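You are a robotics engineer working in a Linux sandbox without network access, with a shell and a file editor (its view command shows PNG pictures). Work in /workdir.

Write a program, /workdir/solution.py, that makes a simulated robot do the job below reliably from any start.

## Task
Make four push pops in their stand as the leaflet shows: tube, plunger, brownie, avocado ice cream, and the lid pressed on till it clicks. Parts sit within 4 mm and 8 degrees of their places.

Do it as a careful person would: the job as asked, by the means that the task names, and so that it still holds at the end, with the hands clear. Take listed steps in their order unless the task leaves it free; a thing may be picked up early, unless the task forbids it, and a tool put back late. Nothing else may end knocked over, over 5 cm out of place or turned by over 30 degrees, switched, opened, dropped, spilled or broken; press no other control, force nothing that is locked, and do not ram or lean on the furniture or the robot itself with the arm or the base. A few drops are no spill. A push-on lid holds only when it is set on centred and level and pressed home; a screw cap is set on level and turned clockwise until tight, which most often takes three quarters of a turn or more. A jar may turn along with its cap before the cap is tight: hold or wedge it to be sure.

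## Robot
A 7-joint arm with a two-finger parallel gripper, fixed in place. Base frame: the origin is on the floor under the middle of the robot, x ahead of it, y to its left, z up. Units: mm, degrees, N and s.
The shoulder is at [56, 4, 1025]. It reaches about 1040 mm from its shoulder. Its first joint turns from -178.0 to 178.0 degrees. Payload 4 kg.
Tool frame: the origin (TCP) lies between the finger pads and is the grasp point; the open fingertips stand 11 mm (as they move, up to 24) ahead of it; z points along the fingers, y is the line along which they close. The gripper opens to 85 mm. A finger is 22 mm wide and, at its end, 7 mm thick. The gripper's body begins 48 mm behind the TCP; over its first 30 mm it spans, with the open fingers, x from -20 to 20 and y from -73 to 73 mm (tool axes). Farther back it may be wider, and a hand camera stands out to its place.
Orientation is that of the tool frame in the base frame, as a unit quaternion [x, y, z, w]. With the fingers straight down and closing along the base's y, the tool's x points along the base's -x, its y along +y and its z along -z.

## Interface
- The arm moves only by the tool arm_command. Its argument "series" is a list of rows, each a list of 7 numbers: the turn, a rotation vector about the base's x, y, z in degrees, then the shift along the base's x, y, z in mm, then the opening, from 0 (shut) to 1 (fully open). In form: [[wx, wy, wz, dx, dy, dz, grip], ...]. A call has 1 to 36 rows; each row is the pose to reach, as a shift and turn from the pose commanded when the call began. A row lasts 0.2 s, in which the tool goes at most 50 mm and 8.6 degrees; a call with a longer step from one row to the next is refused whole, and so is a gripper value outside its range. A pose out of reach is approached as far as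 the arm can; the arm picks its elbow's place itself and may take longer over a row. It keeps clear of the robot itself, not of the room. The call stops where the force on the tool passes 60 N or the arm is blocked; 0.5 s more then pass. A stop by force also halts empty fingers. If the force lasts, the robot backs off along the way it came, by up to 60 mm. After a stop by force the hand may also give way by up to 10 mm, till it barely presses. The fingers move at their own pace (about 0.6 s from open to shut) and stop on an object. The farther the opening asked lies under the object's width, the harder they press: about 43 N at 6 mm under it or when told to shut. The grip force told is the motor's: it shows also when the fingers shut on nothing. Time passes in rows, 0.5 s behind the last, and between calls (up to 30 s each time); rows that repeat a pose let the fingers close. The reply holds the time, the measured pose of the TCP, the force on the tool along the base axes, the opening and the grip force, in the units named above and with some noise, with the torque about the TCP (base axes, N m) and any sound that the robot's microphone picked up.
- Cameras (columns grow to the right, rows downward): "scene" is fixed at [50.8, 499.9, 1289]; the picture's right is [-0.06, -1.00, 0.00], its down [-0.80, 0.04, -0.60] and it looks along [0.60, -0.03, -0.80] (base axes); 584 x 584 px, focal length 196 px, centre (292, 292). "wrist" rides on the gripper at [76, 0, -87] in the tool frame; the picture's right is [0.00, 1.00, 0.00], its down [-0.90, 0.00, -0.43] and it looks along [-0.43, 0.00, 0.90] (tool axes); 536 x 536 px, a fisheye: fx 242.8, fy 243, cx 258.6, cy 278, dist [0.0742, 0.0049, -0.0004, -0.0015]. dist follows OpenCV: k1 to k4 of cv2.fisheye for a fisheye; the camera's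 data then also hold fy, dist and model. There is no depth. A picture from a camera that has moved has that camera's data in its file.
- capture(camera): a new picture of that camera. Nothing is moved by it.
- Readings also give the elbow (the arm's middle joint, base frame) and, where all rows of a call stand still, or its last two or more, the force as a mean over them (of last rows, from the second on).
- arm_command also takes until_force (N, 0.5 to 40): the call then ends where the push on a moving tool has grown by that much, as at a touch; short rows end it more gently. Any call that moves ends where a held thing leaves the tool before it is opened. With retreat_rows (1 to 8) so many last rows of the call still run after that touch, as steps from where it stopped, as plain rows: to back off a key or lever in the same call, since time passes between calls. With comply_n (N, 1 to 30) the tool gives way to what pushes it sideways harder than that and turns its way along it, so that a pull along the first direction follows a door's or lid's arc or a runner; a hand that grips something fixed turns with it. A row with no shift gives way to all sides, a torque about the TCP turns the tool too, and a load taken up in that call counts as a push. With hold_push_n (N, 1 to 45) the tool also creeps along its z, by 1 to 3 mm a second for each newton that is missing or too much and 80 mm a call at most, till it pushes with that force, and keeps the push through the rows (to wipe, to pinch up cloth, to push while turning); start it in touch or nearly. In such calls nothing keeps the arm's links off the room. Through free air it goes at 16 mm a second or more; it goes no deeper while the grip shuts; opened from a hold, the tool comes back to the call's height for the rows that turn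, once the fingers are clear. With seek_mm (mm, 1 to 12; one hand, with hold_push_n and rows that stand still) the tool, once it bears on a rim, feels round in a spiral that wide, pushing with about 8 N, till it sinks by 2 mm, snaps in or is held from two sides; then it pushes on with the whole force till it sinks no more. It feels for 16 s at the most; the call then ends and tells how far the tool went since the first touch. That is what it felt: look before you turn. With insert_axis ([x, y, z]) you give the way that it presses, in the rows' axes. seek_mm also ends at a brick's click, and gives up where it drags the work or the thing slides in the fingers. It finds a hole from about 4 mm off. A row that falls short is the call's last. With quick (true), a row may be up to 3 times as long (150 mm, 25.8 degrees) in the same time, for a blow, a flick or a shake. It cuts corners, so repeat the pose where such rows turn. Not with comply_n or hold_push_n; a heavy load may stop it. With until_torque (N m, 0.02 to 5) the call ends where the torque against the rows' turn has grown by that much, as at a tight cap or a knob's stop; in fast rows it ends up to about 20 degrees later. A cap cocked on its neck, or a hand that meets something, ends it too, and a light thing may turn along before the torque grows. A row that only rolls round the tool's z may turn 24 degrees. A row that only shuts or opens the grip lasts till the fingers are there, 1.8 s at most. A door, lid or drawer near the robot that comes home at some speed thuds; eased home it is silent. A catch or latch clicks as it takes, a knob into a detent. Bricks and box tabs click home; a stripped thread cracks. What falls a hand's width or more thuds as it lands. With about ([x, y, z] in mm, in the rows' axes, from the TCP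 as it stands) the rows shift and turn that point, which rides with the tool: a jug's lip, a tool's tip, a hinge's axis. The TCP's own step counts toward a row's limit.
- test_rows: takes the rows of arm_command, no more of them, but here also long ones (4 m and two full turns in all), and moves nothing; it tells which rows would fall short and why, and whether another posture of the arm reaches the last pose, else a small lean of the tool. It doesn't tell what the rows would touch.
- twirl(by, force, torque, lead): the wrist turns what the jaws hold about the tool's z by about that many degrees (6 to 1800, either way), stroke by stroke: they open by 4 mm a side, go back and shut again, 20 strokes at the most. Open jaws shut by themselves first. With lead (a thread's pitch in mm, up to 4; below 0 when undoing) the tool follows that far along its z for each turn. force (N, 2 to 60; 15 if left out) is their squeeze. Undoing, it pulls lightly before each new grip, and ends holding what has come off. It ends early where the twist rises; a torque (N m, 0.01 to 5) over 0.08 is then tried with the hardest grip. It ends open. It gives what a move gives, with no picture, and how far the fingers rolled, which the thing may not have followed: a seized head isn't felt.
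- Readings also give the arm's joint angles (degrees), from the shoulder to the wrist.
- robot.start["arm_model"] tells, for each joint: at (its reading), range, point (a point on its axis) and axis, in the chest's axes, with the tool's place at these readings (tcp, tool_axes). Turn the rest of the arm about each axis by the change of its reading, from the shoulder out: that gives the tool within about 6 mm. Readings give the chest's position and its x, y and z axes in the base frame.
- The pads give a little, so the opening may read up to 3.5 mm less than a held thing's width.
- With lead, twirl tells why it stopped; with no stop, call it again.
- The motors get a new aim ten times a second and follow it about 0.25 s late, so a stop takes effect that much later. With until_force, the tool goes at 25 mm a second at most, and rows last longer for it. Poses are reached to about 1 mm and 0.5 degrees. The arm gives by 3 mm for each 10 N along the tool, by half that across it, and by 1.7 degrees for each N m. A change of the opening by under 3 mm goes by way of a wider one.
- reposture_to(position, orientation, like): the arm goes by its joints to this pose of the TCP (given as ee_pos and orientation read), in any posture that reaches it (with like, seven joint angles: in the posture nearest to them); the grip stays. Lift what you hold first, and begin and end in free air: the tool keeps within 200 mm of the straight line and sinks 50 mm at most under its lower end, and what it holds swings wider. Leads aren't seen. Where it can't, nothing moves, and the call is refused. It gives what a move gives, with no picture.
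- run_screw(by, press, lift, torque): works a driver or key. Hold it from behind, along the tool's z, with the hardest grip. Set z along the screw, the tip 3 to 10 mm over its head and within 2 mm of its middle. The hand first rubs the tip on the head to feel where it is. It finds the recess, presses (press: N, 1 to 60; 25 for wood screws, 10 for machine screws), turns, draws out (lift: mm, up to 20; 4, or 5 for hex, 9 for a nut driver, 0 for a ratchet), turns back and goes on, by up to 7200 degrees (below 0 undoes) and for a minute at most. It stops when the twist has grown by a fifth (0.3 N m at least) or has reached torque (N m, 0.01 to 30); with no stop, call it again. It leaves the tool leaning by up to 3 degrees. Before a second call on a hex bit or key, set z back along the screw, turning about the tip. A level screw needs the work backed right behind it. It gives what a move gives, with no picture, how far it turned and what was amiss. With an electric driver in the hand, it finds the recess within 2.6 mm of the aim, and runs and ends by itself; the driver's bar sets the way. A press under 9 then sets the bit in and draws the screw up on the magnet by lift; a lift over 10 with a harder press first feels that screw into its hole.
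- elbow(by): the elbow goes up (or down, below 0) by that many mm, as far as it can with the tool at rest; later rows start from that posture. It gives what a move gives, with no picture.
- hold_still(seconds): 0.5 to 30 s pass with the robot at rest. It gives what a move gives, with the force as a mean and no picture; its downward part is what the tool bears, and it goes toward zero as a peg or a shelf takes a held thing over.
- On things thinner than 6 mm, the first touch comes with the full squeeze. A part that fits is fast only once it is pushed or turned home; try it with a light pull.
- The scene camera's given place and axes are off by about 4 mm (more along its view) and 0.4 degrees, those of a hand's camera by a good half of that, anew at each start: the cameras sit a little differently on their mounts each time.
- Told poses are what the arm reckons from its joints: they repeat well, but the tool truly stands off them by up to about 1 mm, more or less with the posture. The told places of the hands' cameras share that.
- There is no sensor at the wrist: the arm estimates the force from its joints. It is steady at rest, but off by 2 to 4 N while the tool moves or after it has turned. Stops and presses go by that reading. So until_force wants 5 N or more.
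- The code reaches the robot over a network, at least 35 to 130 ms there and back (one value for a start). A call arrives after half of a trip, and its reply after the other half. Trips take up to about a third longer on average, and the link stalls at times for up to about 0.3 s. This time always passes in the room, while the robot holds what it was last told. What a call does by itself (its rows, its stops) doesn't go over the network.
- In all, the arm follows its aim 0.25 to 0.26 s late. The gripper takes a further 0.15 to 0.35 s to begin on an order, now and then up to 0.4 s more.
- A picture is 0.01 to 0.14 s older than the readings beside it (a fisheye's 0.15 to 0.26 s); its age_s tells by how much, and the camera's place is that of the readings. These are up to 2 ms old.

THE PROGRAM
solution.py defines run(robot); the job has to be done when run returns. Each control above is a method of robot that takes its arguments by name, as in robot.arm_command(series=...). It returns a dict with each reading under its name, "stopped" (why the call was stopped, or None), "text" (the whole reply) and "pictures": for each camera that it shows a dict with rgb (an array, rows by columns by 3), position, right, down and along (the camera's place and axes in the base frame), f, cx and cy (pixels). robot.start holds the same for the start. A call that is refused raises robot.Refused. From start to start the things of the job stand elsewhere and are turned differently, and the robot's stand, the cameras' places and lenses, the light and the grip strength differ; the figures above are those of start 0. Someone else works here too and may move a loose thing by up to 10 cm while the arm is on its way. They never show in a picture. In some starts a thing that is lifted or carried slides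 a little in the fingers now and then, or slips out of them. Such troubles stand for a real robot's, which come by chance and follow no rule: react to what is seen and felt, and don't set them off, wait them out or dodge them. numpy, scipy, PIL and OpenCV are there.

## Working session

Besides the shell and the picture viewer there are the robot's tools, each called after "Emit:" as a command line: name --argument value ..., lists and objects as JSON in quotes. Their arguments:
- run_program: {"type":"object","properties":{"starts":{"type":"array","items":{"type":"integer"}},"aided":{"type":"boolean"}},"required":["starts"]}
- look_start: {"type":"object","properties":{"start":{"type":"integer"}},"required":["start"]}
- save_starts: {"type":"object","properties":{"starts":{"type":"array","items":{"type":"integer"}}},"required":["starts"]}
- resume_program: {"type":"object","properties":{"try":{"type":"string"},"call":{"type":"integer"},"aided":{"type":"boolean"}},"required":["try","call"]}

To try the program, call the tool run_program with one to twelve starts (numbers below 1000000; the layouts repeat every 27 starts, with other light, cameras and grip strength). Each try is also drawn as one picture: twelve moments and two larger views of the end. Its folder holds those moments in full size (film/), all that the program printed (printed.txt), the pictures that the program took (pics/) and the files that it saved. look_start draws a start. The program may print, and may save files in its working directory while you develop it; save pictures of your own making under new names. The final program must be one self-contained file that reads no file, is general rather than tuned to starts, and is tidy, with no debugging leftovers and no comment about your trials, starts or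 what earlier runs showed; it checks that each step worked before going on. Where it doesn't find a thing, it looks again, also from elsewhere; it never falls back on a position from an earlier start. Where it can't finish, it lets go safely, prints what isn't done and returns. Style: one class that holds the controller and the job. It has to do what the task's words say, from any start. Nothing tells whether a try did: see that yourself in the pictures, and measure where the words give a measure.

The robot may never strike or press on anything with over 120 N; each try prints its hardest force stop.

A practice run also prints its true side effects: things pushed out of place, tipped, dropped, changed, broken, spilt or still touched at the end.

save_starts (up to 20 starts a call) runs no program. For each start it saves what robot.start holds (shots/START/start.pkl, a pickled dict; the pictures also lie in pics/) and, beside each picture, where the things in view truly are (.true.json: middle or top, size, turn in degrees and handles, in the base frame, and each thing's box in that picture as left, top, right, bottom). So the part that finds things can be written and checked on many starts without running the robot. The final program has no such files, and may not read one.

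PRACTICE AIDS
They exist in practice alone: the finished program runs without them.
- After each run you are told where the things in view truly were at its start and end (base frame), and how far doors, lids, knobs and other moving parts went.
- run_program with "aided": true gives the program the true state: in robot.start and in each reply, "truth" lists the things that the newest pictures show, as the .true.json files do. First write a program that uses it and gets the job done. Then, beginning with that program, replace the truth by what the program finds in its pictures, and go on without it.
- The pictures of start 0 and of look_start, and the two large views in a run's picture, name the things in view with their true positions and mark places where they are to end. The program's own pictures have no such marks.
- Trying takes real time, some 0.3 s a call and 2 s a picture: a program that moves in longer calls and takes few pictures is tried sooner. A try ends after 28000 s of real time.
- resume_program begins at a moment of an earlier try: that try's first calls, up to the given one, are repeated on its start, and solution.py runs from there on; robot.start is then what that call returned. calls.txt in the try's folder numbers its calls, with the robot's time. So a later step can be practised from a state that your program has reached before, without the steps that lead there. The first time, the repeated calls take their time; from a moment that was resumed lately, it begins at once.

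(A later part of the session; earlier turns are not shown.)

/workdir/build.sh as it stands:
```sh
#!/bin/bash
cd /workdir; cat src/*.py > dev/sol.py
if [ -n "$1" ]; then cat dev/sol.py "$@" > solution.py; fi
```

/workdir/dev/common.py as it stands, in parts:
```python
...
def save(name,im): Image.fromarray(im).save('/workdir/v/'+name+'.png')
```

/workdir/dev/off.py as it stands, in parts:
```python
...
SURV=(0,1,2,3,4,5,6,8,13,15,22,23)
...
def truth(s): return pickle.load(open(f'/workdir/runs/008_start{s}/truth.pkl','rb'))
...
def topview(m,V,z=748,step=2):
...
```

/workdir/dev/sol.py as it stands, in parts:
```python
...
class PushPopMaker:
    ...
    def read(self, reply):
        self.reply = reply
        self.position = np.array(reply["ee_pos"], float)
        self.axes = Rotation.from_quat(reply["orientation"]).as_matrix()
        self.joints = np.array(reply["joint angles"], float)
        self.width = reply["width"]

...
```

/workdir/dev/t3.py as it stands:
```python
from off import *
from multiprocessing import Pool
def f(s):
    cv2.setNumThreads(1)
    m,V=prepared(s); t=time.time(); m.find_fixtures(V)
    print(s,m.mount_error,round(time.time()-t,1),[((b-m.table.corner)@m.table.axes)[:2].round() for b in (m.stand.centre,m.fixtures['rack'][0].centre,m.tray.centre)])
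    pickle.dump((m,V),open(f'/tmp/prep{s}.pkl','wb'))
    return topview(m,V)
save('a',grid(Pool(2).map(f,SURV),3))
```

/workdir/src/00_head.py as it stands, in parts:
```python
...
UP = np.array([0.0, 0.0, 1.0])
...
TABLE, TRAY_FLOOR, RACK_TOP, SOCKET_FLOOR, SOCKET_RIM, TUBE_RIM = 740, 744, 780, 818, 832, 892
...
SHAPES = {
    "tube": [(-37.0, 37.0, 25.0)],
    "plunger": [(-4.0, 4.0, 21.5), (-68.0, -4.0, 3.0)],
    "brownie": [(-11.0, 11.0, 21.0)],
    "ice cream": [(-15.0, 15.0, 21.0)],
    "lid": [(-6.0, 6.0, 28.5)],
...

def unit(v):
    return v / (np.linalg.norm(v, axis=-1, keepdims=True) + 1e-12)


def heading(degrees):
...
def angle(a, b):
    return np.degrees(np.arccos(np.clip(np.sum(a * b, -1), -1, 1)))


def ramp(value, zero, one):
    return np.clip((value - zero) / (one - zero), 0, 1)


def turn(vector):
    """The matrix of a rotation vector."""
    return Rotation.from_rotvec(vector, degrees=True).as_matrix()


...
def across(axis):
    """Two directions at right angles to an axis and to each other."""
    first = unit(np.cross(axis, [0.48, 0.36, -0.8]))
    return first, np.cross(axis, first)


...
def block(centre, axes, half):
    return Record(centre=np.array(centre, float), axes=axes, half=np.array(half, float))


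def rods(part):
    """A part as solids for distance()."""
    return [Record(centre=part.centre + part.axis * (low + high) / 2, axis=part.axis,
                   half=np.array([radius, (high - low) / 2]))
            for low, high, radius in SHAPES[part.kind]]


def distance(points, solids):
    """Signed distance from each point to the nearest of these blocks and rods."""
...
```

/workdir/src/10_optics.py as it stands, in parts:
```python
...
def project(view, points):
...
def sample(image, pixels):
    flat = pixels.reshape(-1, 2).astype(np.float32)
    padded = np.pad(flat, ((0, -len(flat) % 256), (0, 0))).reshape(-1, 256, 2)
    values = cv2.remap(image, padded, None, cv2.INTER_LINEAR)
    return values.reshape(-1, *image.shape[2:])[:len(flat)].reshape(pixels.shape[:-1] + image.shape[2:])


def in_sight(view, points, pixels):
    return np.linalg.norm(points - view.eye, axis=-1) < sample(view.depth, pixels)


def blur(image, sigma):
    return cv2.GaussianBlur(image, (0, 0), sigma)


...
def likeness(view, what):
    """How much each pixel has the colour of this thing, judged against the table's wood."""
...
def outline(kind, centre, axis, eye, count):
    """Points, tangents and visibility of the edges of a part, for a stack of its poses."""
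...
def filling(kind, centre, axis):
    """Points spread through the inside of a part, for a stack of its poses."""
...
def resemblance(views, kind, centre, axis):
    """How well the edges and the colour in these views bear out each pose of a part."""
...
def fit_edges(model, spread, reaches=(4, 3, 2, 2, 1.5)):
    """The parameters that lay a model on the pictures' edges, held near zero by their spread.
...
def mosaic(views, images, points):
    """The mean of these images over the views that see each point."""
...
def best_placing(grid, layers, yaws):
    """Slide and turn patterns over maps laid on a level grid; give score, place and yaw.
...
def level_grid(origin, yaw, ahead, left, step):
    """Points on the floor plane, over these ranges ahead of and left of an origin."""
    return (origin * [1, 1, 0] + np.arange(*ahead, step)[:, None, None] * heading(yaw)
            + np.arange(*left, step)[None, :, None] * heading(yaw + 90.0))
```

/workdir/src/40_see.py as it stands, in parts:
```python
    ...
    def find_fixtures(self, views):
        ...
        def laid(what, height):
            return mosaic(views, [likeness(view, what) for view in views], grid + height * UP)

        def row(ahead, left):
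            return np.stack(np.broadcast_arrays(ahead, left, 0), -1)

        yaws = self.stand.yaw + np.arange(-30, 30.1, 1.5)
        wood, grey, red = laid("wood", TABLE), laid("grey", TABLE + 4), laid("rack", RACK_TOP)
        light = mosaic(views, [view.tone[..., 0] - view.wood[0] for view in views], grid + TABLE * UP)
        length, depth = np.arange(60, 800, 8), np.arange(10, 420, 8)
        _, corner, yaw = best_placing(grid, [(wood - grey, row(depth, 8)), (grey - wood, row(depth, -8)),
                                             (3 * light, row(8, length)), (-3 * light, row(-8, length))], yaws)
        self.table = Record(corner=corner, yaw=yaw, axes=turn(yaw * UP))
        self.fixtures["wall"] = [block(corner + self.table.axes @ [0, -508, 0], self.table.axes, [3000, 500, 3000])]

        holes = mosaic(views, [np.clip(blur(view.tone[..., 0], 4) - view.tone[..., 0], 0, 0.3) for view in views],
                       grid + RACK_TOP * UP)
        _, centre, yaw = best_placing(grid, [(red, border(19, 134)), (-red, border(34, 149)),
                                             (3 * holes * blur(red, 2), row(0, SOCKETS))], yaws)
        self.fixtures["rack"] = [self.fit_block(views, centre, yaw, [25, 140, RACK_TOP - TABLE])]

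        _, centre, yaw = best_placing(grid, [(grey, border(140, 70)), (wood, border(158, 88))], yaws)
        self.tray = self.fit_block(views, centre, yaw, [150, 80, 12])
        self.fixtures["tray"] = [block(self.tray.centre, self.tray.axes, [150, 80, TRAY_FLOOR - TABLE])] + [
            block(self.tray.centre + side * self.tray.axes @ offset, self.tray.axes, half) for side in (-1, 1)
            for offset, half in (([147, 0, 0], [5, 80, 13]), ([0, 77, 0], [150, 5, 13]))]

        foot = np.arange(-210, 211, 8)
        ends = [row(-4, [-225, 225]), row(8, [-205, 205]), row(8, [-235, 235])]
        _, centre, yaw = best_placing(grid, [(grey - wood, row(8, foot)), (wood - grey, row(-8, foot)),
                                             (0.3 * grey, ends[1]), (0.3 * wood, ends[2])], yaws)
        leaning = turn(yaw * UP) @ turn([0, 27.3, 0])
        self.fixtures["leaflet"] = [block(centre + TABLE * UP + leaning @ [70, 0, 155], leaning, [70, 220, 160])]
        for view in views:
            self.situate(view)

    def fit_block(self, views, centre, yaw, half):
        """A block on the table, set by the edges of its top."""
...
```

View /workdir/v/a.png

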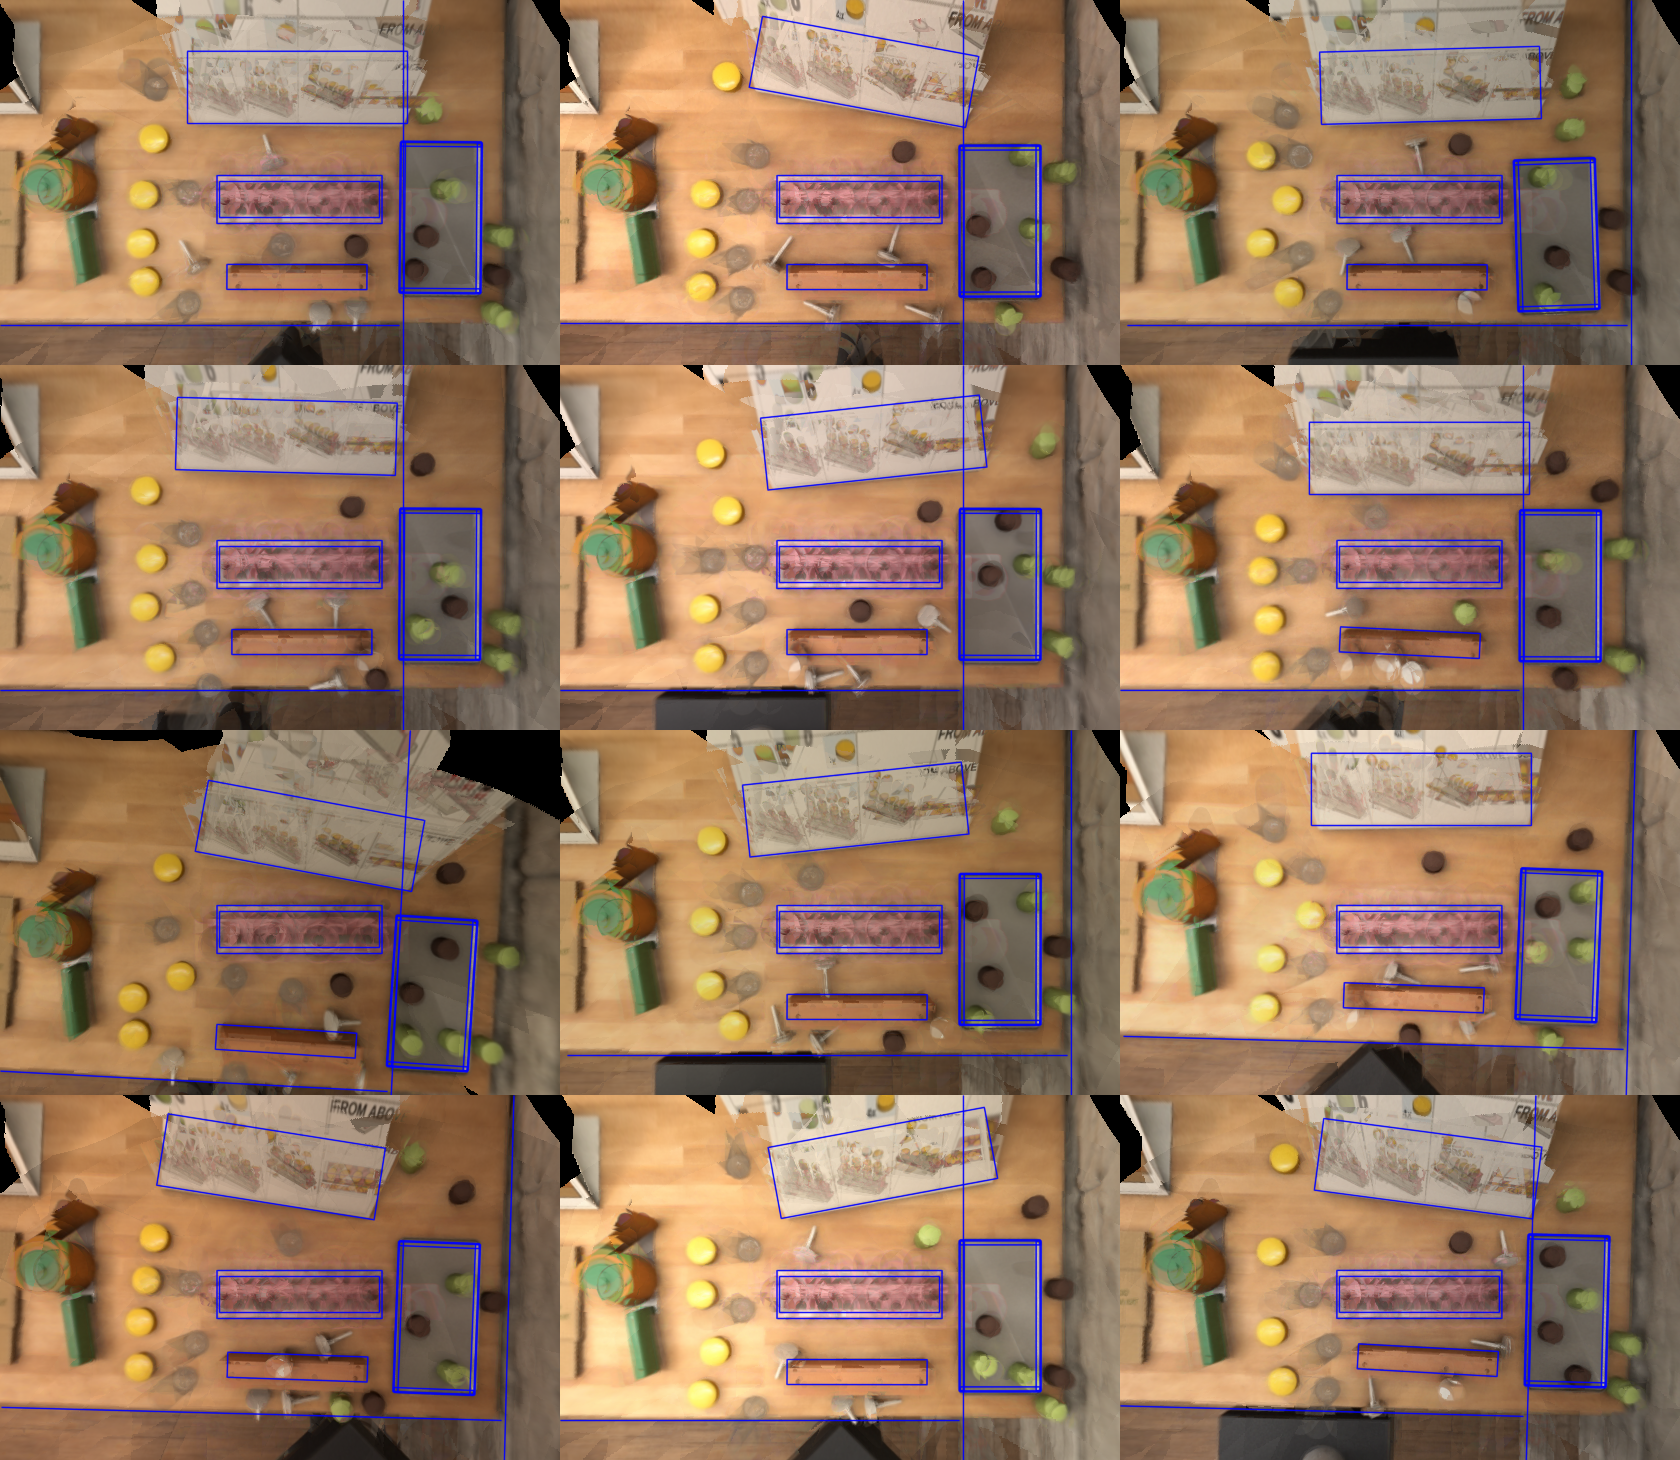

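```bash
cd /workdir && python - <<'E'
p='src/40_see.py'; s=open(p).read()
a=s.index('        light = mosaic(views, [view.tone'); b=s.index('        holes = mosaic')
table=s[a:b]; s=s[:a]+s[b:]
a=s.index('        foot = np.arange'); b=s.index('        leaning = turn')
s=s[:a]+'''        ground = np.where(distance(grid + TABLE * UP, [self.tray]) < 5, np.float32(1), wood - grey)
        light = mosaic(views, [view.tone[..., 0] - view.wood[0] for view in views], grid + TABLE * UP)
        length, depth = np.arange(60, 800, 8), np.arange(10, 520, 8)
        _, corner, yaw = best_placing(grid, [(ground, row(depth, 6)), (-ground, row(depth, -6)),
                                             (ground, row(depth, 20)), (-ground, row(depth, -40)),
                                             (3 * light, row(6, length)), (-3 * light, row(-6, length))], yaws)
        self.table = self.fit_block(views, corner + turn(yaw * UP) @ [345, 600, 0], yaw, [345, 600, 0])
        self.fixtures["wall"] = [block(self.table.centre - 1108 * self.table.axes[:, 1], self.table.axes,
                                       [3000, 500, 3000])]

        foot = np.arange(-210, 211, 8)
        _, centre, yaw = best_placing(grid, [(-ground, row(6, foot)), (ground, row(-6, foot)),
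                                             (0.3 * grey, row(8, [-208, 208])), (0.3 * wood, row(8, [-230, 230]))], yaws)
'''+s[b:]
s+='''    # The parts

    def guesses(self, kind, seed, count):
        """Random poses in which a part may rest near a point."""
        axis = unit(self.random.normal(size=(count, 3)))
        if kind == "plunger":
            axis[::3] = unit(unit(axis[::3] * [1, 1, 0]) + 0.28 * UP)
        else:
            axis[::3], axis[1::3] = unit(axis[::3] * [1, 1, 0]), UP
        return seed + self.random.normal(size=(count, 3)) * [6, 6, 8], axis

    def plausibility(self, views, kind, centre, axis):
        """Resemblance, less a charge for sinking into the table or for floating over it."""
        edges, colour = resemblance(views, kind, centre, axis)
        sine = np.hypot(axis[:, 0], axis[:, 1])
        lowest = centre[:, 2] + np.min([end * axis[:, 2] - radius * sine
                                        for low, high, radius in SHAPES[kind][:1] for end in (low, high)], 0)
        return (edges + 0.3) / 1.3 * (0.15 + 0.85 * colour) - 0.02 * np.maximum(TABLE - 2 - lowest, 0)

    def search(self, views, kind, centre, axis, rounds=(4, 2.5, 1.5, 1)):
        """Breed the best of these poses until one fits the views."""
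        for size in rounds:
            best = np.repeat(np.argsort(-self.plausibility(views, kind, centre, axis))[:12], 25)
            scale = size * (np.arange(len(best)) % 25 > 0)[:, None]
            centre = centre[best] + scale * self.random.normal(size=(len(best), 3)) * 0.7
            axis = unit(axis[best] + scale * self.random.normal(size=(len(best), 3)) * 0.03 * (np.arange(len(best)) % 3 > 0)[:, None])
        best = np.argmax(self.plausibility(views, kind, centre, axis))
        return Record(kind=kind, centre=centre[best], axis=axis[best])

    def refine(self, views, part, shifts, leans, reaches=(3, 2, 1.5, 1.5)):
        """A part fitted to the edges; the lengths of the shifts and leans tell how free it is."""
        shifts, leans = np.reshape(shifts, (-1, 3)), np.reshape(leans, (-1, 3))

        def posed(x):
            return Record(kind=part.kind, centre=part.centre + x[:len(shifts)] @ unit(shifts),
                          axis=unit(part.axis + np.radians(x[len(shifts):]) @ unit(leans)))

        def model(x):
            now = posed(x)
            return [(view, *(column[0] for column in outline(now.kind, now.centre[None], now.axis[None], view.eye, 60)))
                    for view in views]

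        return self.rated(views, posed(fit_edges(model, np.linalg.norm([*shifts, *leans], axis=1), reaches)))

    def rated(self, views, part):
        part.score = self.plausibility(views, part.kind, part.centre[None], part.axis[None])[0]
        return part

    def identify(self, views, kind, seed):
        """The best pose of a part of this kind near a point, from the views that show it best."""
        near = seed + 14 * np.vstack([np.eye(3), -np.eye(3)])
        worth = [in_sight(view, near, project(view, near)).mean() / np.linalg.norm(view.eye - seed) for view in views]
        views = [views[index] for index in np.argsort(worth)[::-1][:5] if worth[index] >= 0.3 * max(worth)]
        part = self.search(views, kind, *self.guesses(kind, seed, 2400 if kind == "plunger" else 900))
        return self.refine(views, part, 4 * np.eye(3), 8 * np.array(across(part.axis)))

    def find_parts(self, views, kind, count, known=()):
        """Up to so many loose parts of this kind, other than the known ones."""
        grid = level_grid(self.stand.centre, self.stand.yaw, (-400, 480), (-520, 700), 5)
        points = grid + (TABLE + np.array([12, 24, 38, 55, 72]))[:, None, None, None] * UP
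        busy = [ramp(blur(np.linalg.norm(view.edges, axis=2), 7), 0.05, 0.2) for view in views]
        chance = mosaic(views, [likeness(view, kind) * lines for view, lines in zip(views, busy)], points)
        taken = [solid for name in ("stand", "leaflet", "wall") for solid in self.fixtures[name]]
        chance *= (distance(points, taken) > 2) & (distance(grid + TABLE * UP, [self.table]) < 25)
        chance *= distance(points, [solid for part in known for solid in rods(part)]) > 4
        chance = np.array([blur(level, 2) - 0.6 * blur(level, 7) for level in chance])
        found = []
        for _ in range(10 + 4 * count):
            cell = np.unravel_index(np.argmax(chance), chance.shape)
            if chance[cell] < 0.08 or sum(part.score > SURE for part in found) >= count:
                break
            part = self.identify(views, kind, points[cell])
            chance *= np.linalg.norm(points - points[cell], axis=-1) > 20
            rivals = [other for other in found if np.linalg.norm(other.centre - part.centre) < 28]
            if part.score > max([LIKELY] + [other.score for other in rivals]):
                found = [other for other in found if np.linalg.norm(other.centre - part.centre) >= 28] + [part]
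                if part.score > SURE:
                    chance *= distance(points, rods(part)) > 12
        return sorted(found, key=lambda part: -part.score)[:count]

'''
open(p,'w').write(s)
p='src/00_head.py'; s=open(p).read()
s=s.replace("""-0.5]])


def unit""","""-0.5]])

# Scores, out of 1, from which a part seen in the pictures is taken as likely or as sure.
LIKELY, SURE = 0.3, 0.6


def unit""")
open(p,'w').write(s)
E
./build.sh; cd dev; python t3.py | cut -c40-; cat > t4.py <<'E'
from off import *
from multiprocessing import Pool
NM={'tube':'tube','plunger':'plunger','brownie':'brownie','ice cream':'ice cream','lid':'lid'}
def f(s):
    cv2.setNumThreads(1)
    m,V=pickle.load(open(f'/tmp/prep{s}.pkl','rb')); T=truth(s); out=f'{s}'; t=time.time()
    for kind in ('lid','ice cream','brownie','plunger','tube'):
        P=m.find_parts(V,kind,5,m.loose); m.loose+=P[:4]; out+=f'\n  {kind[:4]}'
        for p in P:
            c=p.centre-32*p.axis*(kind=='plunger'); tt=[t for t in T if NM[kind] in t['name'] and np.linalg.norm(t['centre']-c)<30]; tl=angle(p.axis,UP)
            out+=' |%.2f'%p.score+((' %.1f,%.1f,%.1f'%tuple(c-tt[0]['centre'])+' %.0f'%(tl-tt[0]['tilt'])) if tt else ' z%.0f t%.0f'%(p.centre[2],tl))
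    print(out,round(time.time()-t))
    pickle.dump(m.loose,open(f'/tmp/loose{s}.pkl','wb'))
    return topview(m,V)
save('a',grid(Pool(2).map(f,SURV),3))
E
python t4.py
```

```text
multiprocessing.pool.RemoteTraceback: 
"""
Traceback (most recent call last):
  File "/workdir/dev/t3.py", line 6, in f
    print(s,m.mount_error,round(time.time()-t,1),[((b-m.table.corner)@m.table.axes)[:2].round() for b in (m.stand.centre,m.fixtures['rack'][0].centre,m.tray.centre)])
                                                      ^^^^^^^^^^^^^^
AttributeError: 'types.SimpleNamespace' object has no attribute 'corner'
"""

The above exception was the direct cause of the following exception:

Traceback (most recent call last):
  File "/workdir/dev/t3.py", line 9, in <module>
    save('a',grid(Pool(2).map(f,SURV),3))
                  ~~~~~~~~~~~^^^^^^^^
AttributeError: 'types.SimpleNamespace' object has no attribute 'corner'
multiprocessing.pool.RemoteTraceback: 
"""
Traceback (most recent call last):
  File "/workdir/dev/t4.py", line 8, in f
    P=m.find_parts(V,kind,5,m.loose); m.loose+=P[:4]; out+=f'\n  {kind[:4]}'
  File "/workdir/dev/sol.py", line 632, in find_parts
    chance *= (distance(points, taken) > 2) & (distance(grid + TABLE * UP, [self.table]) < 25)
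                                               ~~~~~~~~^^^^^^^^^^^^^^^^^^^^^^^^^^^^^^^^^
  File "/workdir/dev/sol.py", line 120, in distance
    offset = points - solid.centre
                      ^^^^^^^^^^^^
AttributeError: 'types.SimpleNamespace' object has no attribute 'centre'
"""

The above exception was the direct cause of the following exception:

Traceback (most recent call last):
  File "/workdir/dev/t4.py", line 15, in <module>
    save('a',grid(Pool(2).map(f,SURV),3))
                  ~~~~~~~~~~~^^^^^^^^
AttributeError: 'types.SimpleNamespace' object has no attribute 'centre'
```

View /workdir/v/a.png

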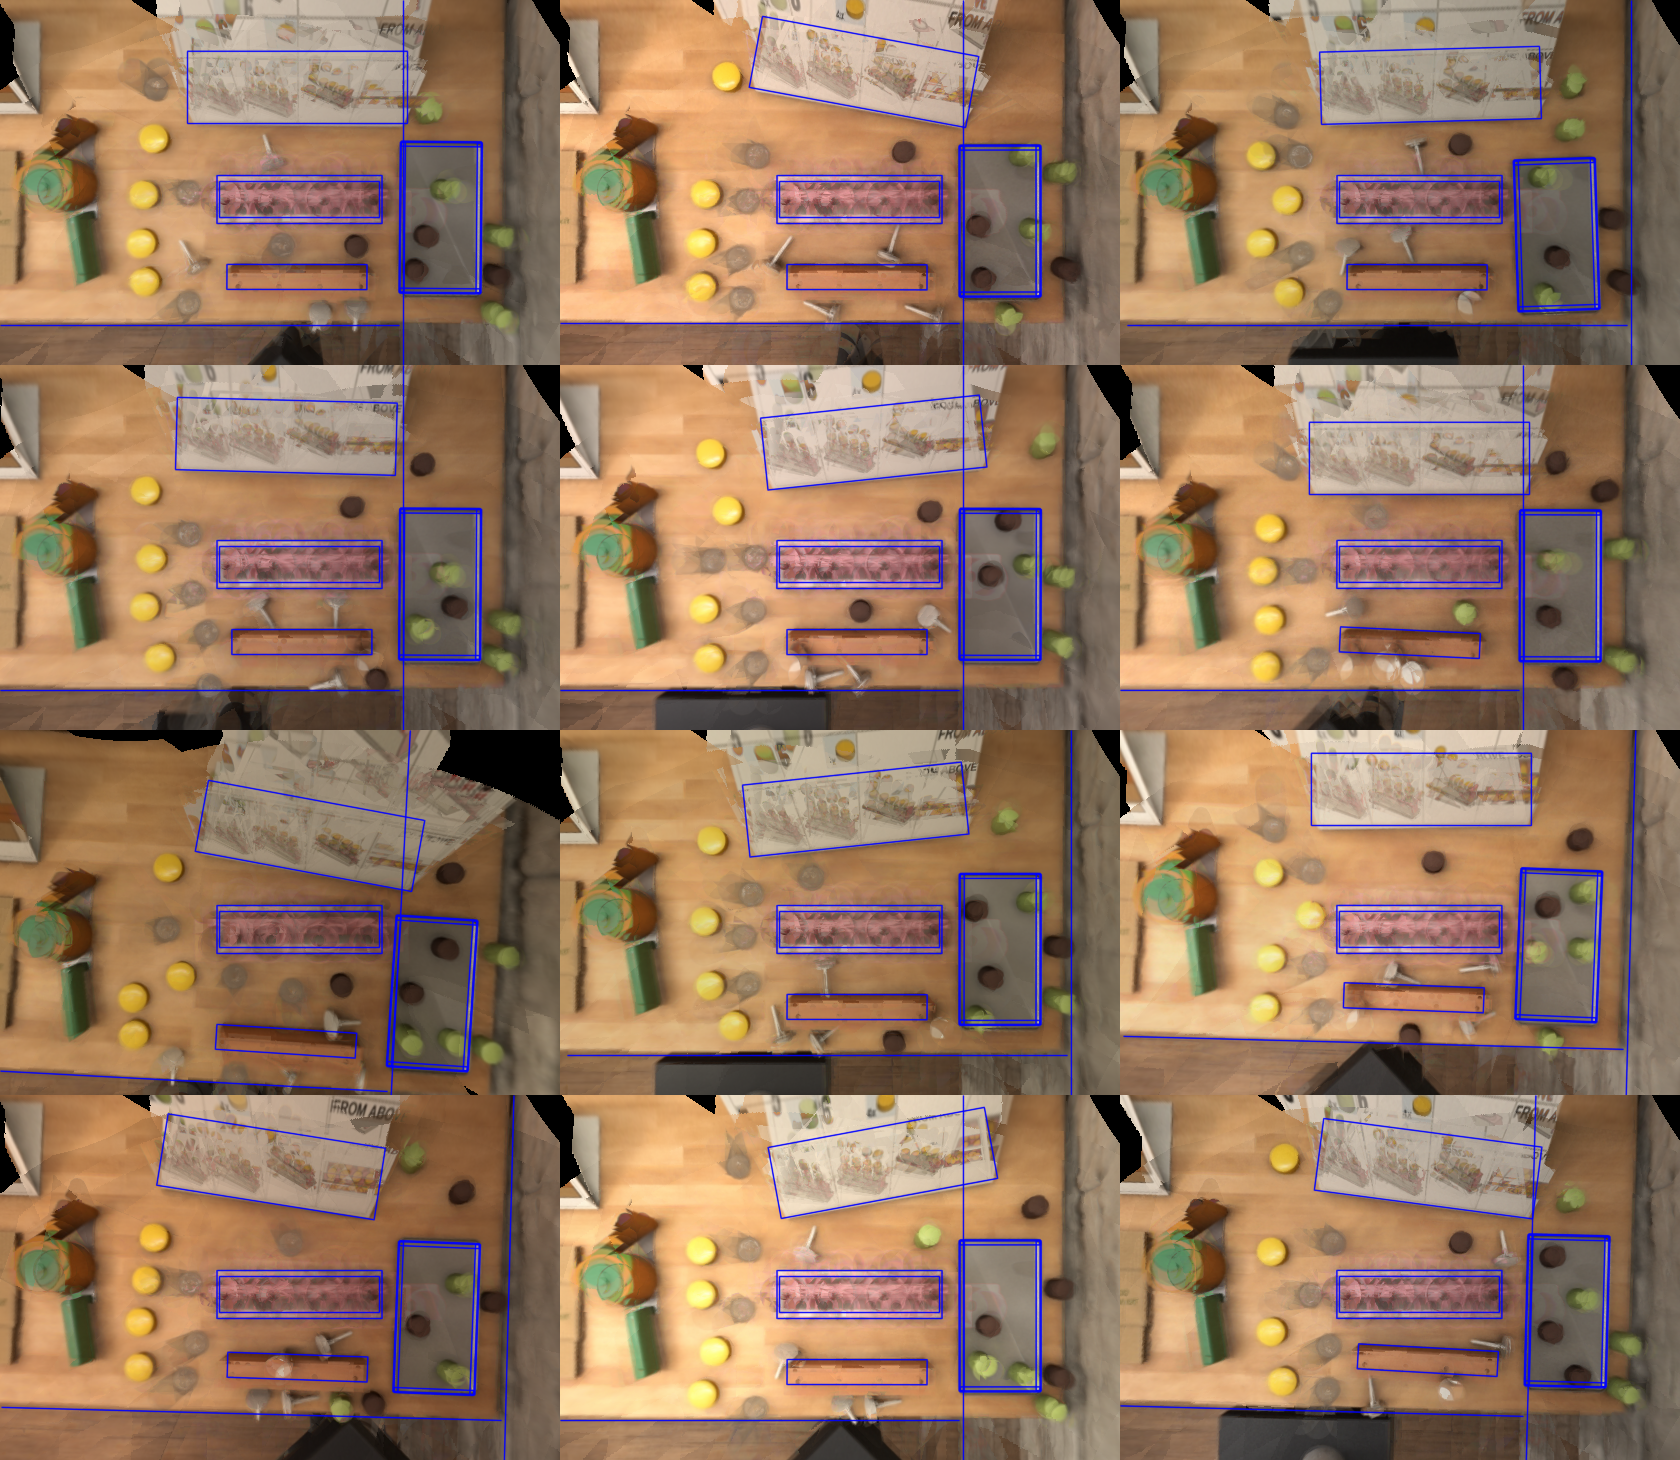

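```bash
cd /workdir/dev && sed -i 's/m\.table\.corner/(m.table.centre-m.table.axes@m.table.half)/g' t3.py off.py && export OMP_NUM_THREADS=1 OPENBLAS_NUM_THREADS=1 && python t3.py 2>&1| cut -c40-75 | tail -12 | tr '\n' ' ' && python t4.py 2>&1 | tail -75
```

```text
 4.3 [array([249., 414.]), array([ 9  4.4 [array([249., 414.]), array([ 9  4.7 [array([318., 405.]), array([ 9  4.0 [array([249., 414.]), array([ 9 ] 4.1 [array([231., 412.]), array([  ] 4.0 [array([240., 409.]), array([   4.2 [array([249., 413.]), array([ 9  4.1 [array([249., 413.]), array([ 9  4.5 [array([249., 413.]), array([ 9  3.9 [array([249., 414.]), array([ 9 ] 4.1 [array([249., 413.]), array([  ] 3.9 [array([234., 429.]), array([1 0
  lid |0.74 z746 t3 |0.74 z746 t3 |0.72 z746 t2 |0.71 z747 t3
  ice  |0.78 -0.5,1.2,-1.3 1 |0.75 z753 t0 |0.73 -0.4,0.7,-1.6 1 |0.70 -1.1,1.9,-1.5 1 |0.37 z777 t13
  brow |0.75 -0.8,1.3,-1.3 1 |0.75 -1.1,1.1,-2.0 2 |0.72 -0.8,1.1,-1.9 2 |0.62 0.1,2.1,-1.8 1
  plun |0.72 -1.5,0.9,1.4 1 |0.72 -1.5,1.2,1.5 1 |0.71 -1.3,0.6,0.9 1 |0.57 z766 t36 |0.53 z765 t117
  tube |0.66 -1.0,1.0,0.3 0 |0.65 -1.1,-0.1,0.5 0 |0.62 -1.2,0.8,0.5 1 |0.57 z787 t55 |0.51 z791 t58 29
1
  lid |0.78 z746 t3 |0.73 z746 t2 |0.71 z746 t2 |0.65 z746 t2
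  ice  |0.74 -0.1,0.6,-0.3 1 |0.74 0.2,-0.5,-1.3 1 |0.73 0.6,-0.6,-0.6 1 |0.72 0.6,-0.7,-0.3 1
  brow |0.78 0.7,-0.6,-0.9 2 |0.76 0.2,-0.2,-0.5 2 |0.74 1.2,-0.8,-0.7 0 |0.68 1.0,-0.1,0.1 2
  plun |0.55 z828 t34 |0.54 z773 t34 |0.53 z796 t34 |0.52 z778 t105 |0.49 z799 t109
  tube |0.62 1.3,-0.8,0.7 1 |0.62 1.6,-0.4,0.4 0 |0.54 z791 t125 |0.50 z821 t120 |0.48 z805 t68 30
4
  lid |0.77 z746 t3 |0.72 z746 t2 |0.72 z746 t2 |0.70 z746 t2 |0.32 z771 t166
  ice  |0.76 z754 t1 |0.73 0.7,0.7,-0.8 1 |0.72 1.0,1.6,-1.5 2 |0.70 0.7,0.2,-1.7 0 |0.33 z787 t8
  brow |0.78 1.0,0.6,-1.3 0 |0.76 0.4,0.8,-2.2 0 |0.74 0.6,1.1,-1.7 1 |0.68 1.0,0.9,-1.5 1
  plun |0.75 0.7,1.4,-0.1 -0 |0.69 -0.1,1.2,0.3 0 |0.53 z766 t34 |0.49 z815 t112 |0.48 z761 t61
  tube |0.66 -0.0,0.8,0.9 1 |0.62 -0.4,1.3,0.5 0 |0.61 0.7,0.5,0.6 0 |0.58 z810 t54 |0.57 z793 t54 30
5
  lid |0.74 z746 t3 |0.69 z746 t2 |0.69 z746 t3 |0.68 z745 t3
  ice  |0.78 0.0,0.4,-1.5 0 |0.77 -0.4,0.2,-1.2 2 |0.70 z753 t0 |0.70 -0.6,0.6,-1.7 1
  brow |0.73 -0.3,0.3,-2.4 3 |0.69 -0.2,1.1,-2.1 1 |0.66 -0.4,1.8,-2.4 1 |0.66 0.7,0.4,1.6 6
  plun |0.77 -1.6,0.1,-0.2 1 |0.75 -1.3,0.5,-0.3 1 |0.71 -1.5,1.0,-0.1 -1 |0.53 z800 t109 |0.53 z768 t35
  tube |0.69 -1.2,0.5,0.4 1 |0.69 -1.4,0.7,1.2 1 |0.64 z777 t103 |0.63 -0.7,0.0,0.9 1 |0.57 z791 t55 29
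22
  lid |0.55 z746 t2 |0.54 z747 t1 |0.53 z746 t2 |0.51 z746 t2
  ice  |0.79 z758 t0 |0.78 0.0,-0.0,-0.8 2 |0.74 -0.5,-0.7,0.0 2 |0.71 -1.2,-0.9,-1.2 1 |0.36 z761 t25
  brow |0.74 -1.0,0.3,-0.4 1 |0.72 -1.0,-0.1,-2.5 1 |0.68 -1.1,-0.7,-2.5 1 |0.63 -0.7,-0.4,-1.4 0 |0.34 -6.5,17.7,20.3 21
  plun |0.64 -1.3,-0.3,1.4 1 |0.53 z769 t39 |0.53 z830 t36 |0.48 z772 t108 |0.48 z782 t110
  tube |0.62 -0.7,-0.6,0.6 179 |0.58 z785 t125 |0.57 -0.8,-0.8,0.6 1 |0.53 z788 t98 |0.48 z805 t61 29
23
  lid |0.79 z745 t2 |0.74 z746 t2 |0.74 z746 t2 |0.72 z746 t2
  ice  |0.78 z758 t1 |0.78 1.5,1.0,-1.6 1 |0.70 1.1,0.8,-2.2 0 |0.69 1.2,0.2,-2.2 1 |0.40 z775 t19
  brow |0.78 0.5,1.0,-1.2 2 |0.77 1.1,0.9,-2.0 2 |0.75 0.8,0.9,-1.9 1 |0.72 1.1,0.8,-1.6 0
  plun |0.78 0.3,0.5,0.1 0 |0.55 z766 t101 |0.54 z815 t119 |0.53 z756 t26 |0.52 z789 t33
  tube |0.67 0.8,1.0,0.6 0 |0.67 0.9,-0.0,0.2 0 |0.65 0.3,0.7,0.9 0 |0.65 0.6,0.9,1.0 1 |0.55 z778 t121 28
2
  lid |0.75 z746 t3 |0.72 z746 t2 |0.72 z745 t3 |0.67 z746 t3
  ice  |0.78 0.3,-1.8,-0.9 1 |0.77 -0.0,-1.1,-0.2 1 |0.76 z755 t1 |0.75 0.2,-1.8,-0.4 1
  brow |0.78 0.4,-1.3,-1.2 1 |0.76 -0.1,-1.7,-1.1 1 |0.69 0.2,-2.0,-0.3 2 |0.66 0.0,-1.4,-1.1 1
  plun |0.72 0.5,-0.8,-0.6 -1 |0.63 -0.1,-1.2,0.5 1 |0.54 z777 t102 |0.53 z762 t104 |0.53 z763 t114
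  tube |0.66 0.9,-1.0,0.3 1 |0.63 0.2,-1.0,0.4 1 |0.58 0.2,-1.2,0.7 179 |0.57 z803 t54 |0.50 z808 t68 31
3
  lid |0.74 z746 t3 |0.74 z746 t3 |0.74 z746 t2 |0.70 z746 t3
  ice  |0.78 -0.0,-0.4,-1.3 0 |0.78 z758 t1 |0.75 -0.3,-0.7,-1.2 2 |0.65 -0.1,-0.8,-2.1 1
  brow |0.76 -0.1,-1.2,-1.7 1 |0.73 0.1,-0.5,-2.5 2 |0.71 0.6,-0.8,-2.3 1 |0.53 -0.6,-0.3,-2.2 3
  plun |0.78 -0.2,-0.7,0.1 0 |0.55 z764 t34 |0.51 z793 t33 |0.51 z773 t106 |0.51 z802 t119
  tube |0.67 -0.7,-0.7,0.6 0 |0.64 0.1,-0.7,0.6 1 |0.56 z810 t125 |0.49 z811 t104 |0.49 z774 t107 30
6
  lid |0.77 z745 t3 |0.76 z745 t4 |0.74 z746 t4 |0.73 z746 t2 |0.31 z775 t104
  ice  |0.78 -0.9,-1.2,-0.8 1 |0.77 -0.2,-1.6,0.5 3 |0.73 -0.1,-2.7,-1.7 1 |0.70 z790 t50 |0.70 z752 t1
  brow |0.76 -1.4,-1.1,-0.9 1 |0.75 -0.6,-0.8,1.3 4 |0.75 -0.9,-0.6,-1.5 1 |0.73 -1.2,-0.6,-1.9 2 |0.42 z776 t11
  plun |0.69 -0.7,-0.7,1.0 0 |0.68 -0.9,-1.1,2.2 0 |0.61 z790 t130 |0.60 z806 t130 |0.55 z757 t130
  tube |0.68 -0.4,-0.9,1.4 0 |0.68 -0.9,-1.4,1.0 0 |0.67 -0.8,-0.4,0.9 0 |0.63 -0.8,-0.8,0.3 1 |0.60 z774 t74 24
8
  lid |0.66 z746 t2 |0.66 z746 t2 |0.65 z745 t2 |0.64 z746 t2 |0.31 z769 t103
  ice  |0.76 z755 t1 |0.75 -0.3,-1.1,-1.0 1 |0.75 -0.2,-1.3,-1.5 0 |0.73 -0.0,-1.1,-0.8 1
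  brow |0.77 -0.1,-1.1,-1.6 2 |0.72 -0.7,-1.2,-1.8 1 |0.70 0.1,-1.4,-1.5 1 |0.70 -0.2,-0.5,-1.3 3 |0.32 z763 t97
  plun |0.67 -0.5,-0.9,-0.1 -1 |0.51 z769 t115 |0.50 z809 t120 |0.49 z783 t85 |0.48 z807 t34
  tube |0.65 -0.3,-1.1,0.5 0 |0.60 -0.2,-0.4,-0.2 0 |0.58 -0.7,-0.6,0.4 0 |0.52 z804 t77 |0.50 z785 t131 30
13
  lid |0.61 z746 t3 |0.53 z746 t2 |0.49 z747 t2 |0.48 z747 t3 |0.32 z805 t66
  ice  |0.76 -0.8,-1.9,-1.0 1 |0.75 z758 t2 |0.74 -1.1,-0.9,-1.5 1 |0.72 -0.6,-0.9,-1.2 1 |0.34 z759 t162
  brow |0.76 -0.8,-1.2,-1.0 1 |0.73 -0.7,-0.7,0.0 4 |0.73 0.1,-1.4,-2.2 0 |0.72 -1.0,-1.8,0.4 3 |0.34 z789 t162
  plun |0.77 -0.9,-1.4,-0.0 0 |0.52 z766 t76 |0.51 z761 t103 |0.50 z777 t83 |0.49 z769 t121
  tube |0.65 z776 t77 |0.57 -0.2,-0.9,0.5 1 |0.55 -0.7,-1.7,1.2 1 |0.55 z812 t120 |0.50 z782 t106 32
15
  lid |0.75 z746 t4 |0.73 z746 t3 |0.70 z745 t3 |0.68 z746 t2 |0.32 z773 t41
  ice  |0.77 1.0,0.1,-0.5 2 |0.76 z758 t1 |0.72 1.7,1.1,-1.2 1 |0.70 0.1,0.5,-1.4 1 |0.34 z787 t11
  brow |0.74 0.2,1.0,-1.5 1 |0.71 1.0,1.2,-2.1 2 |0.71 1.0,1.0,-2.2 1 |0.62 0.8,0.6,-2.2 1
  plun |0.68 -0.4,1.3,0.6 1 |0.65 z802 t104 |0.52 z791 t33 |0.52 z757 t33 |0.49 z809 t116
  tube |0.68 0.8,0.5,0.6 0 |0.63 0.6,1.4,1.0 1 |0.63 0.3,0.7,1.0 0 |0.61 0.8,0.7,0.9 1 |0.56 z802 t60 30
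```

View /workdir/v/a.png

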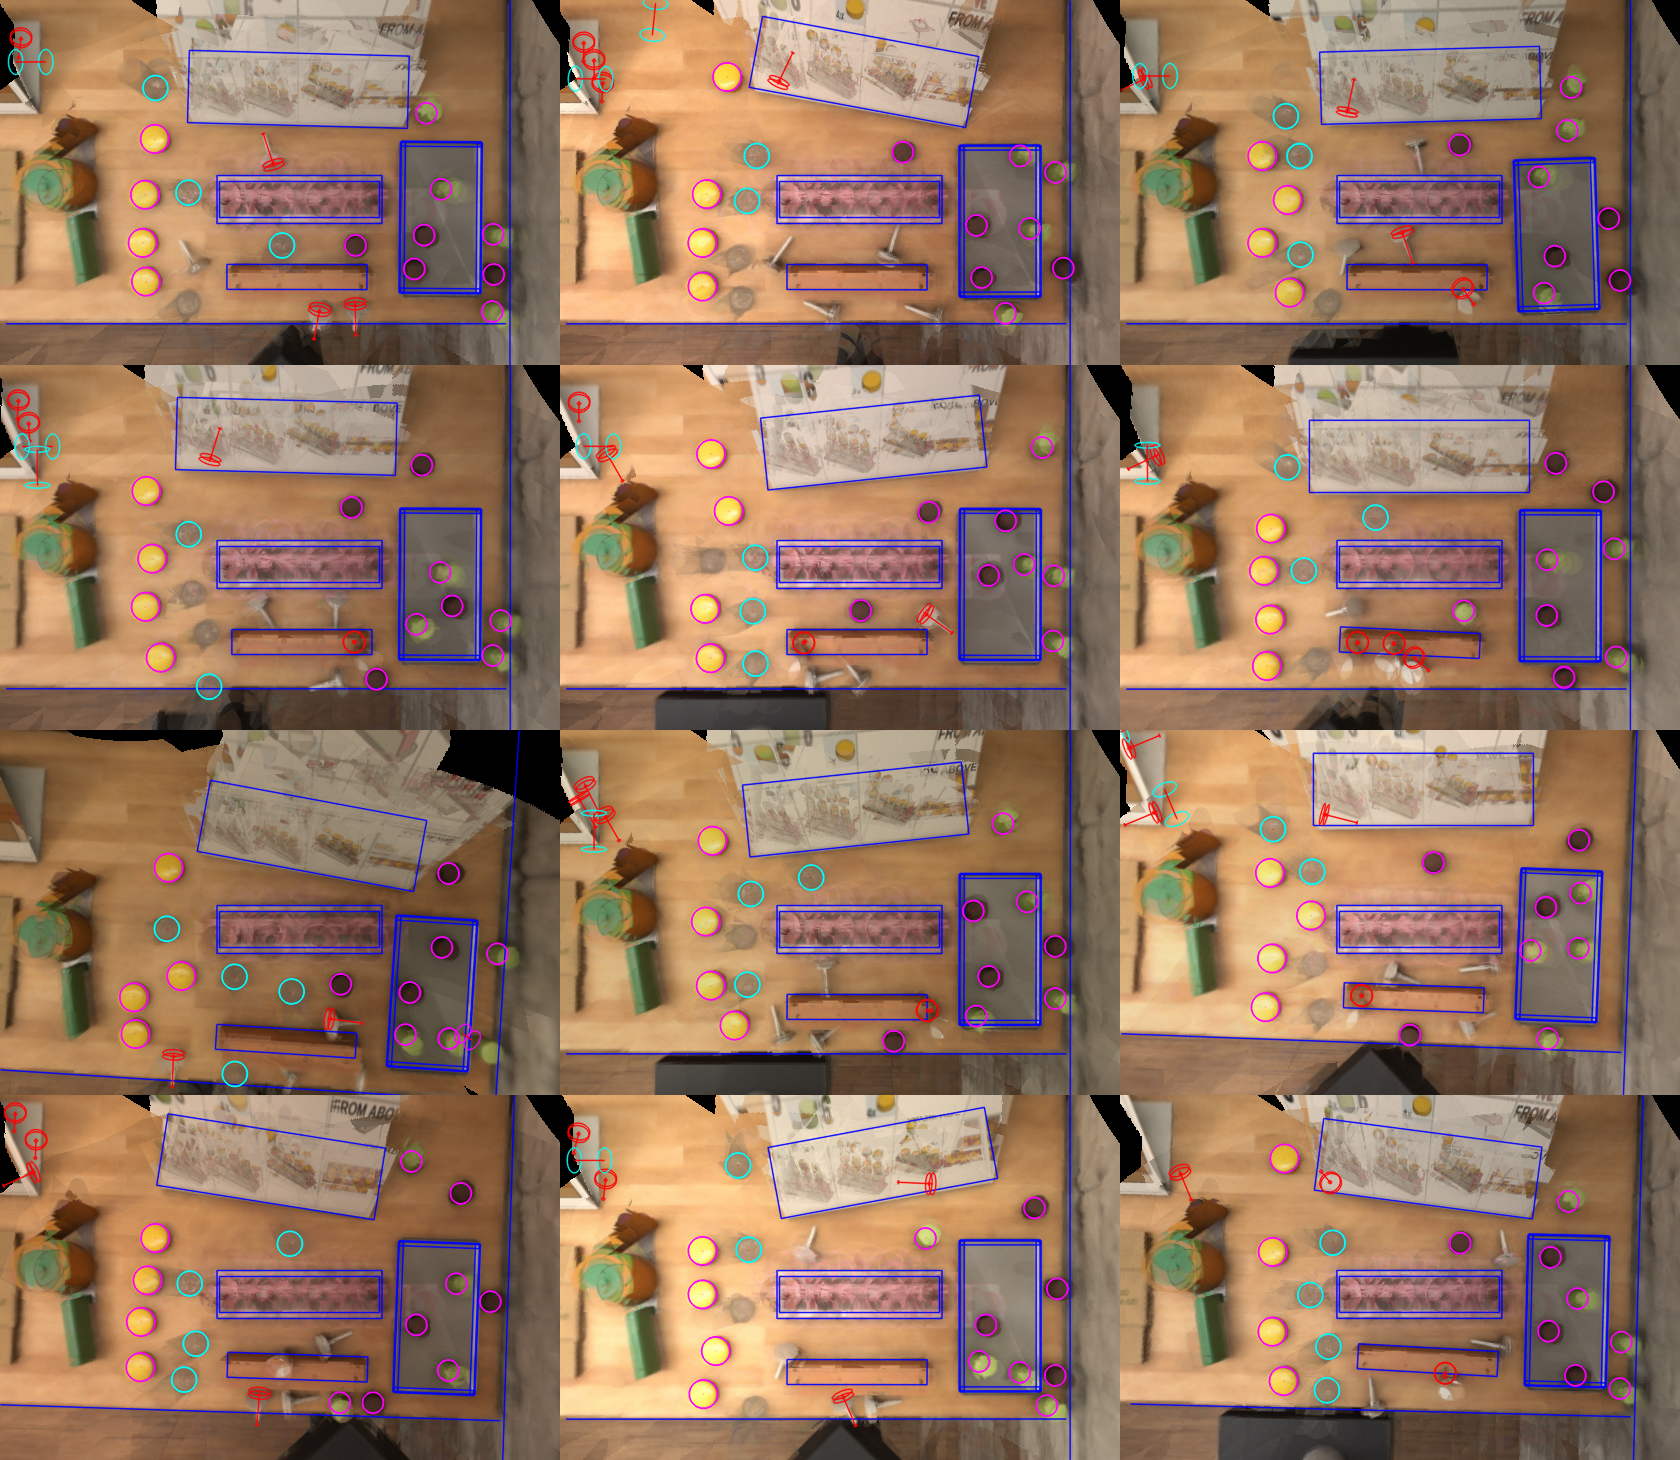

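```bash
cd /workdir/dev && export OMP_NUM_THREADS=1 OPENBLAS_NUM_THREADS=1 && cat > t5.py <<'E'
from off import *
D={}
for s in SURV:
    m,V=pickle.load(open(f'/tmp/prep{s}.pkl','rb')); L=pickle.load(open(f'/tmp/loose{s}.pkl','rb')); T=truth(s)
    for p in L:
        c=p.centre-32*p.axis*(p.kind=='plunger')
        if p.kind!='lid' and not any(p.kind in t['name'] and np.linalg.norm(t['centre']-c)<5 for t in T): continue
        P=filling(p.kind,p.centre[None],p.axis[None])[0]
        for v in V:
            px=project(v,P); se=in_sight(v,P,px)&(np.linalg.norm(v.eye-p.centre)<430)
            if p.kind=='plunger': D.setdefault('stick',[]).append((sample(v.tone,px)-v.wood)[13:][se[13:]]); se[13:]=0
            D.setdefault(p.kind,[]).append((sample(v.tone,px)-v.wood)[se])
            if p.kind in('lid','ice cream') and s in(13,22): D.setdefault(p.kind+'B',[]).append((sample(v.tone,px)-v.wood)[se])
    for v in V:
        P=level_grid(m.stand.centre,m.stand.yaw,(-220,130),(-190,380),10)+TABLE*UP; px=project(v,P)
        ok=in_sight(v,P,px)&(distance(P,[b for p in L for b in rods(p)]+m.fixtures['stand']+m.fixtures['rack'])>30)
        D.setdefault('wood',[]).append((sample(v.tone,px)-v.wood)[ok])
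for k,d in D.items(): print('%10s'%k,*np.percentile(np.vstack(d),[3,15,50,85,97],axis=0).T)
E
python t5.py
```

```text
       lid [-0.25 -0.09  0.06  0.22  0.38] [-0.09  0.26  0.62  0.78  0.84] [0.14 0.27 0.38 0.44 0.47]
 ice cream [-0.91 -0.48 -0.11  0.09  0.21] [-0.18 -0.14 -0.1  -0.05  0.06] [0.23 0.25 0.27 0.28 0.3 ]
   brownie [-1.62 -1.13 -0.84 -0.67 -0.56] [-0.21 -0.16 -0.12 -0.07  0.  ] [-0.11 -0.1  -0.09 -0.08 -0.06]
     stick [-0.6  -0.04  0.31  0.46  0.6 ] [-0.53 -0.49 -0.44 -0.35 -0.1 ] [-0.03 -0.02 -0.01 -0.01  0.  ]
   plunger [-0.22  0.04  0.39  0.54  0.66] [-0.56 -0.51 -0.46 -0.37 -0.31] [-0.03 -0.02 -0.01 -0.01  0.  ]
      tube [-0.33 -0.19 -0.06  0.1   0.28] [-0.42 -0.29 -0.21 -0.1  -0.03] [-0.04 -0.03 -0.02 -0.    0.01]
      wood [-0.32 -0.13  0.07  0.22  0.32] [-0.31 -0.11 -0.    0.09  0.15] [-0.03 -0.02  0.    0.02  0.03]
      lidB [-0.23 -0.06  0.09  0.22  0.37] [-0.29  0.08  0.32  0.62  0.78] [0.1  0.25 0.32 0.37 0.43]
ice creamB [-0.85 -0.45 -0.05  0.13  0.2 ] [-0.19 -0.15 -0.09 -0.04  0.08] [0.21 0.23 0.26 0.28 0.28]
```

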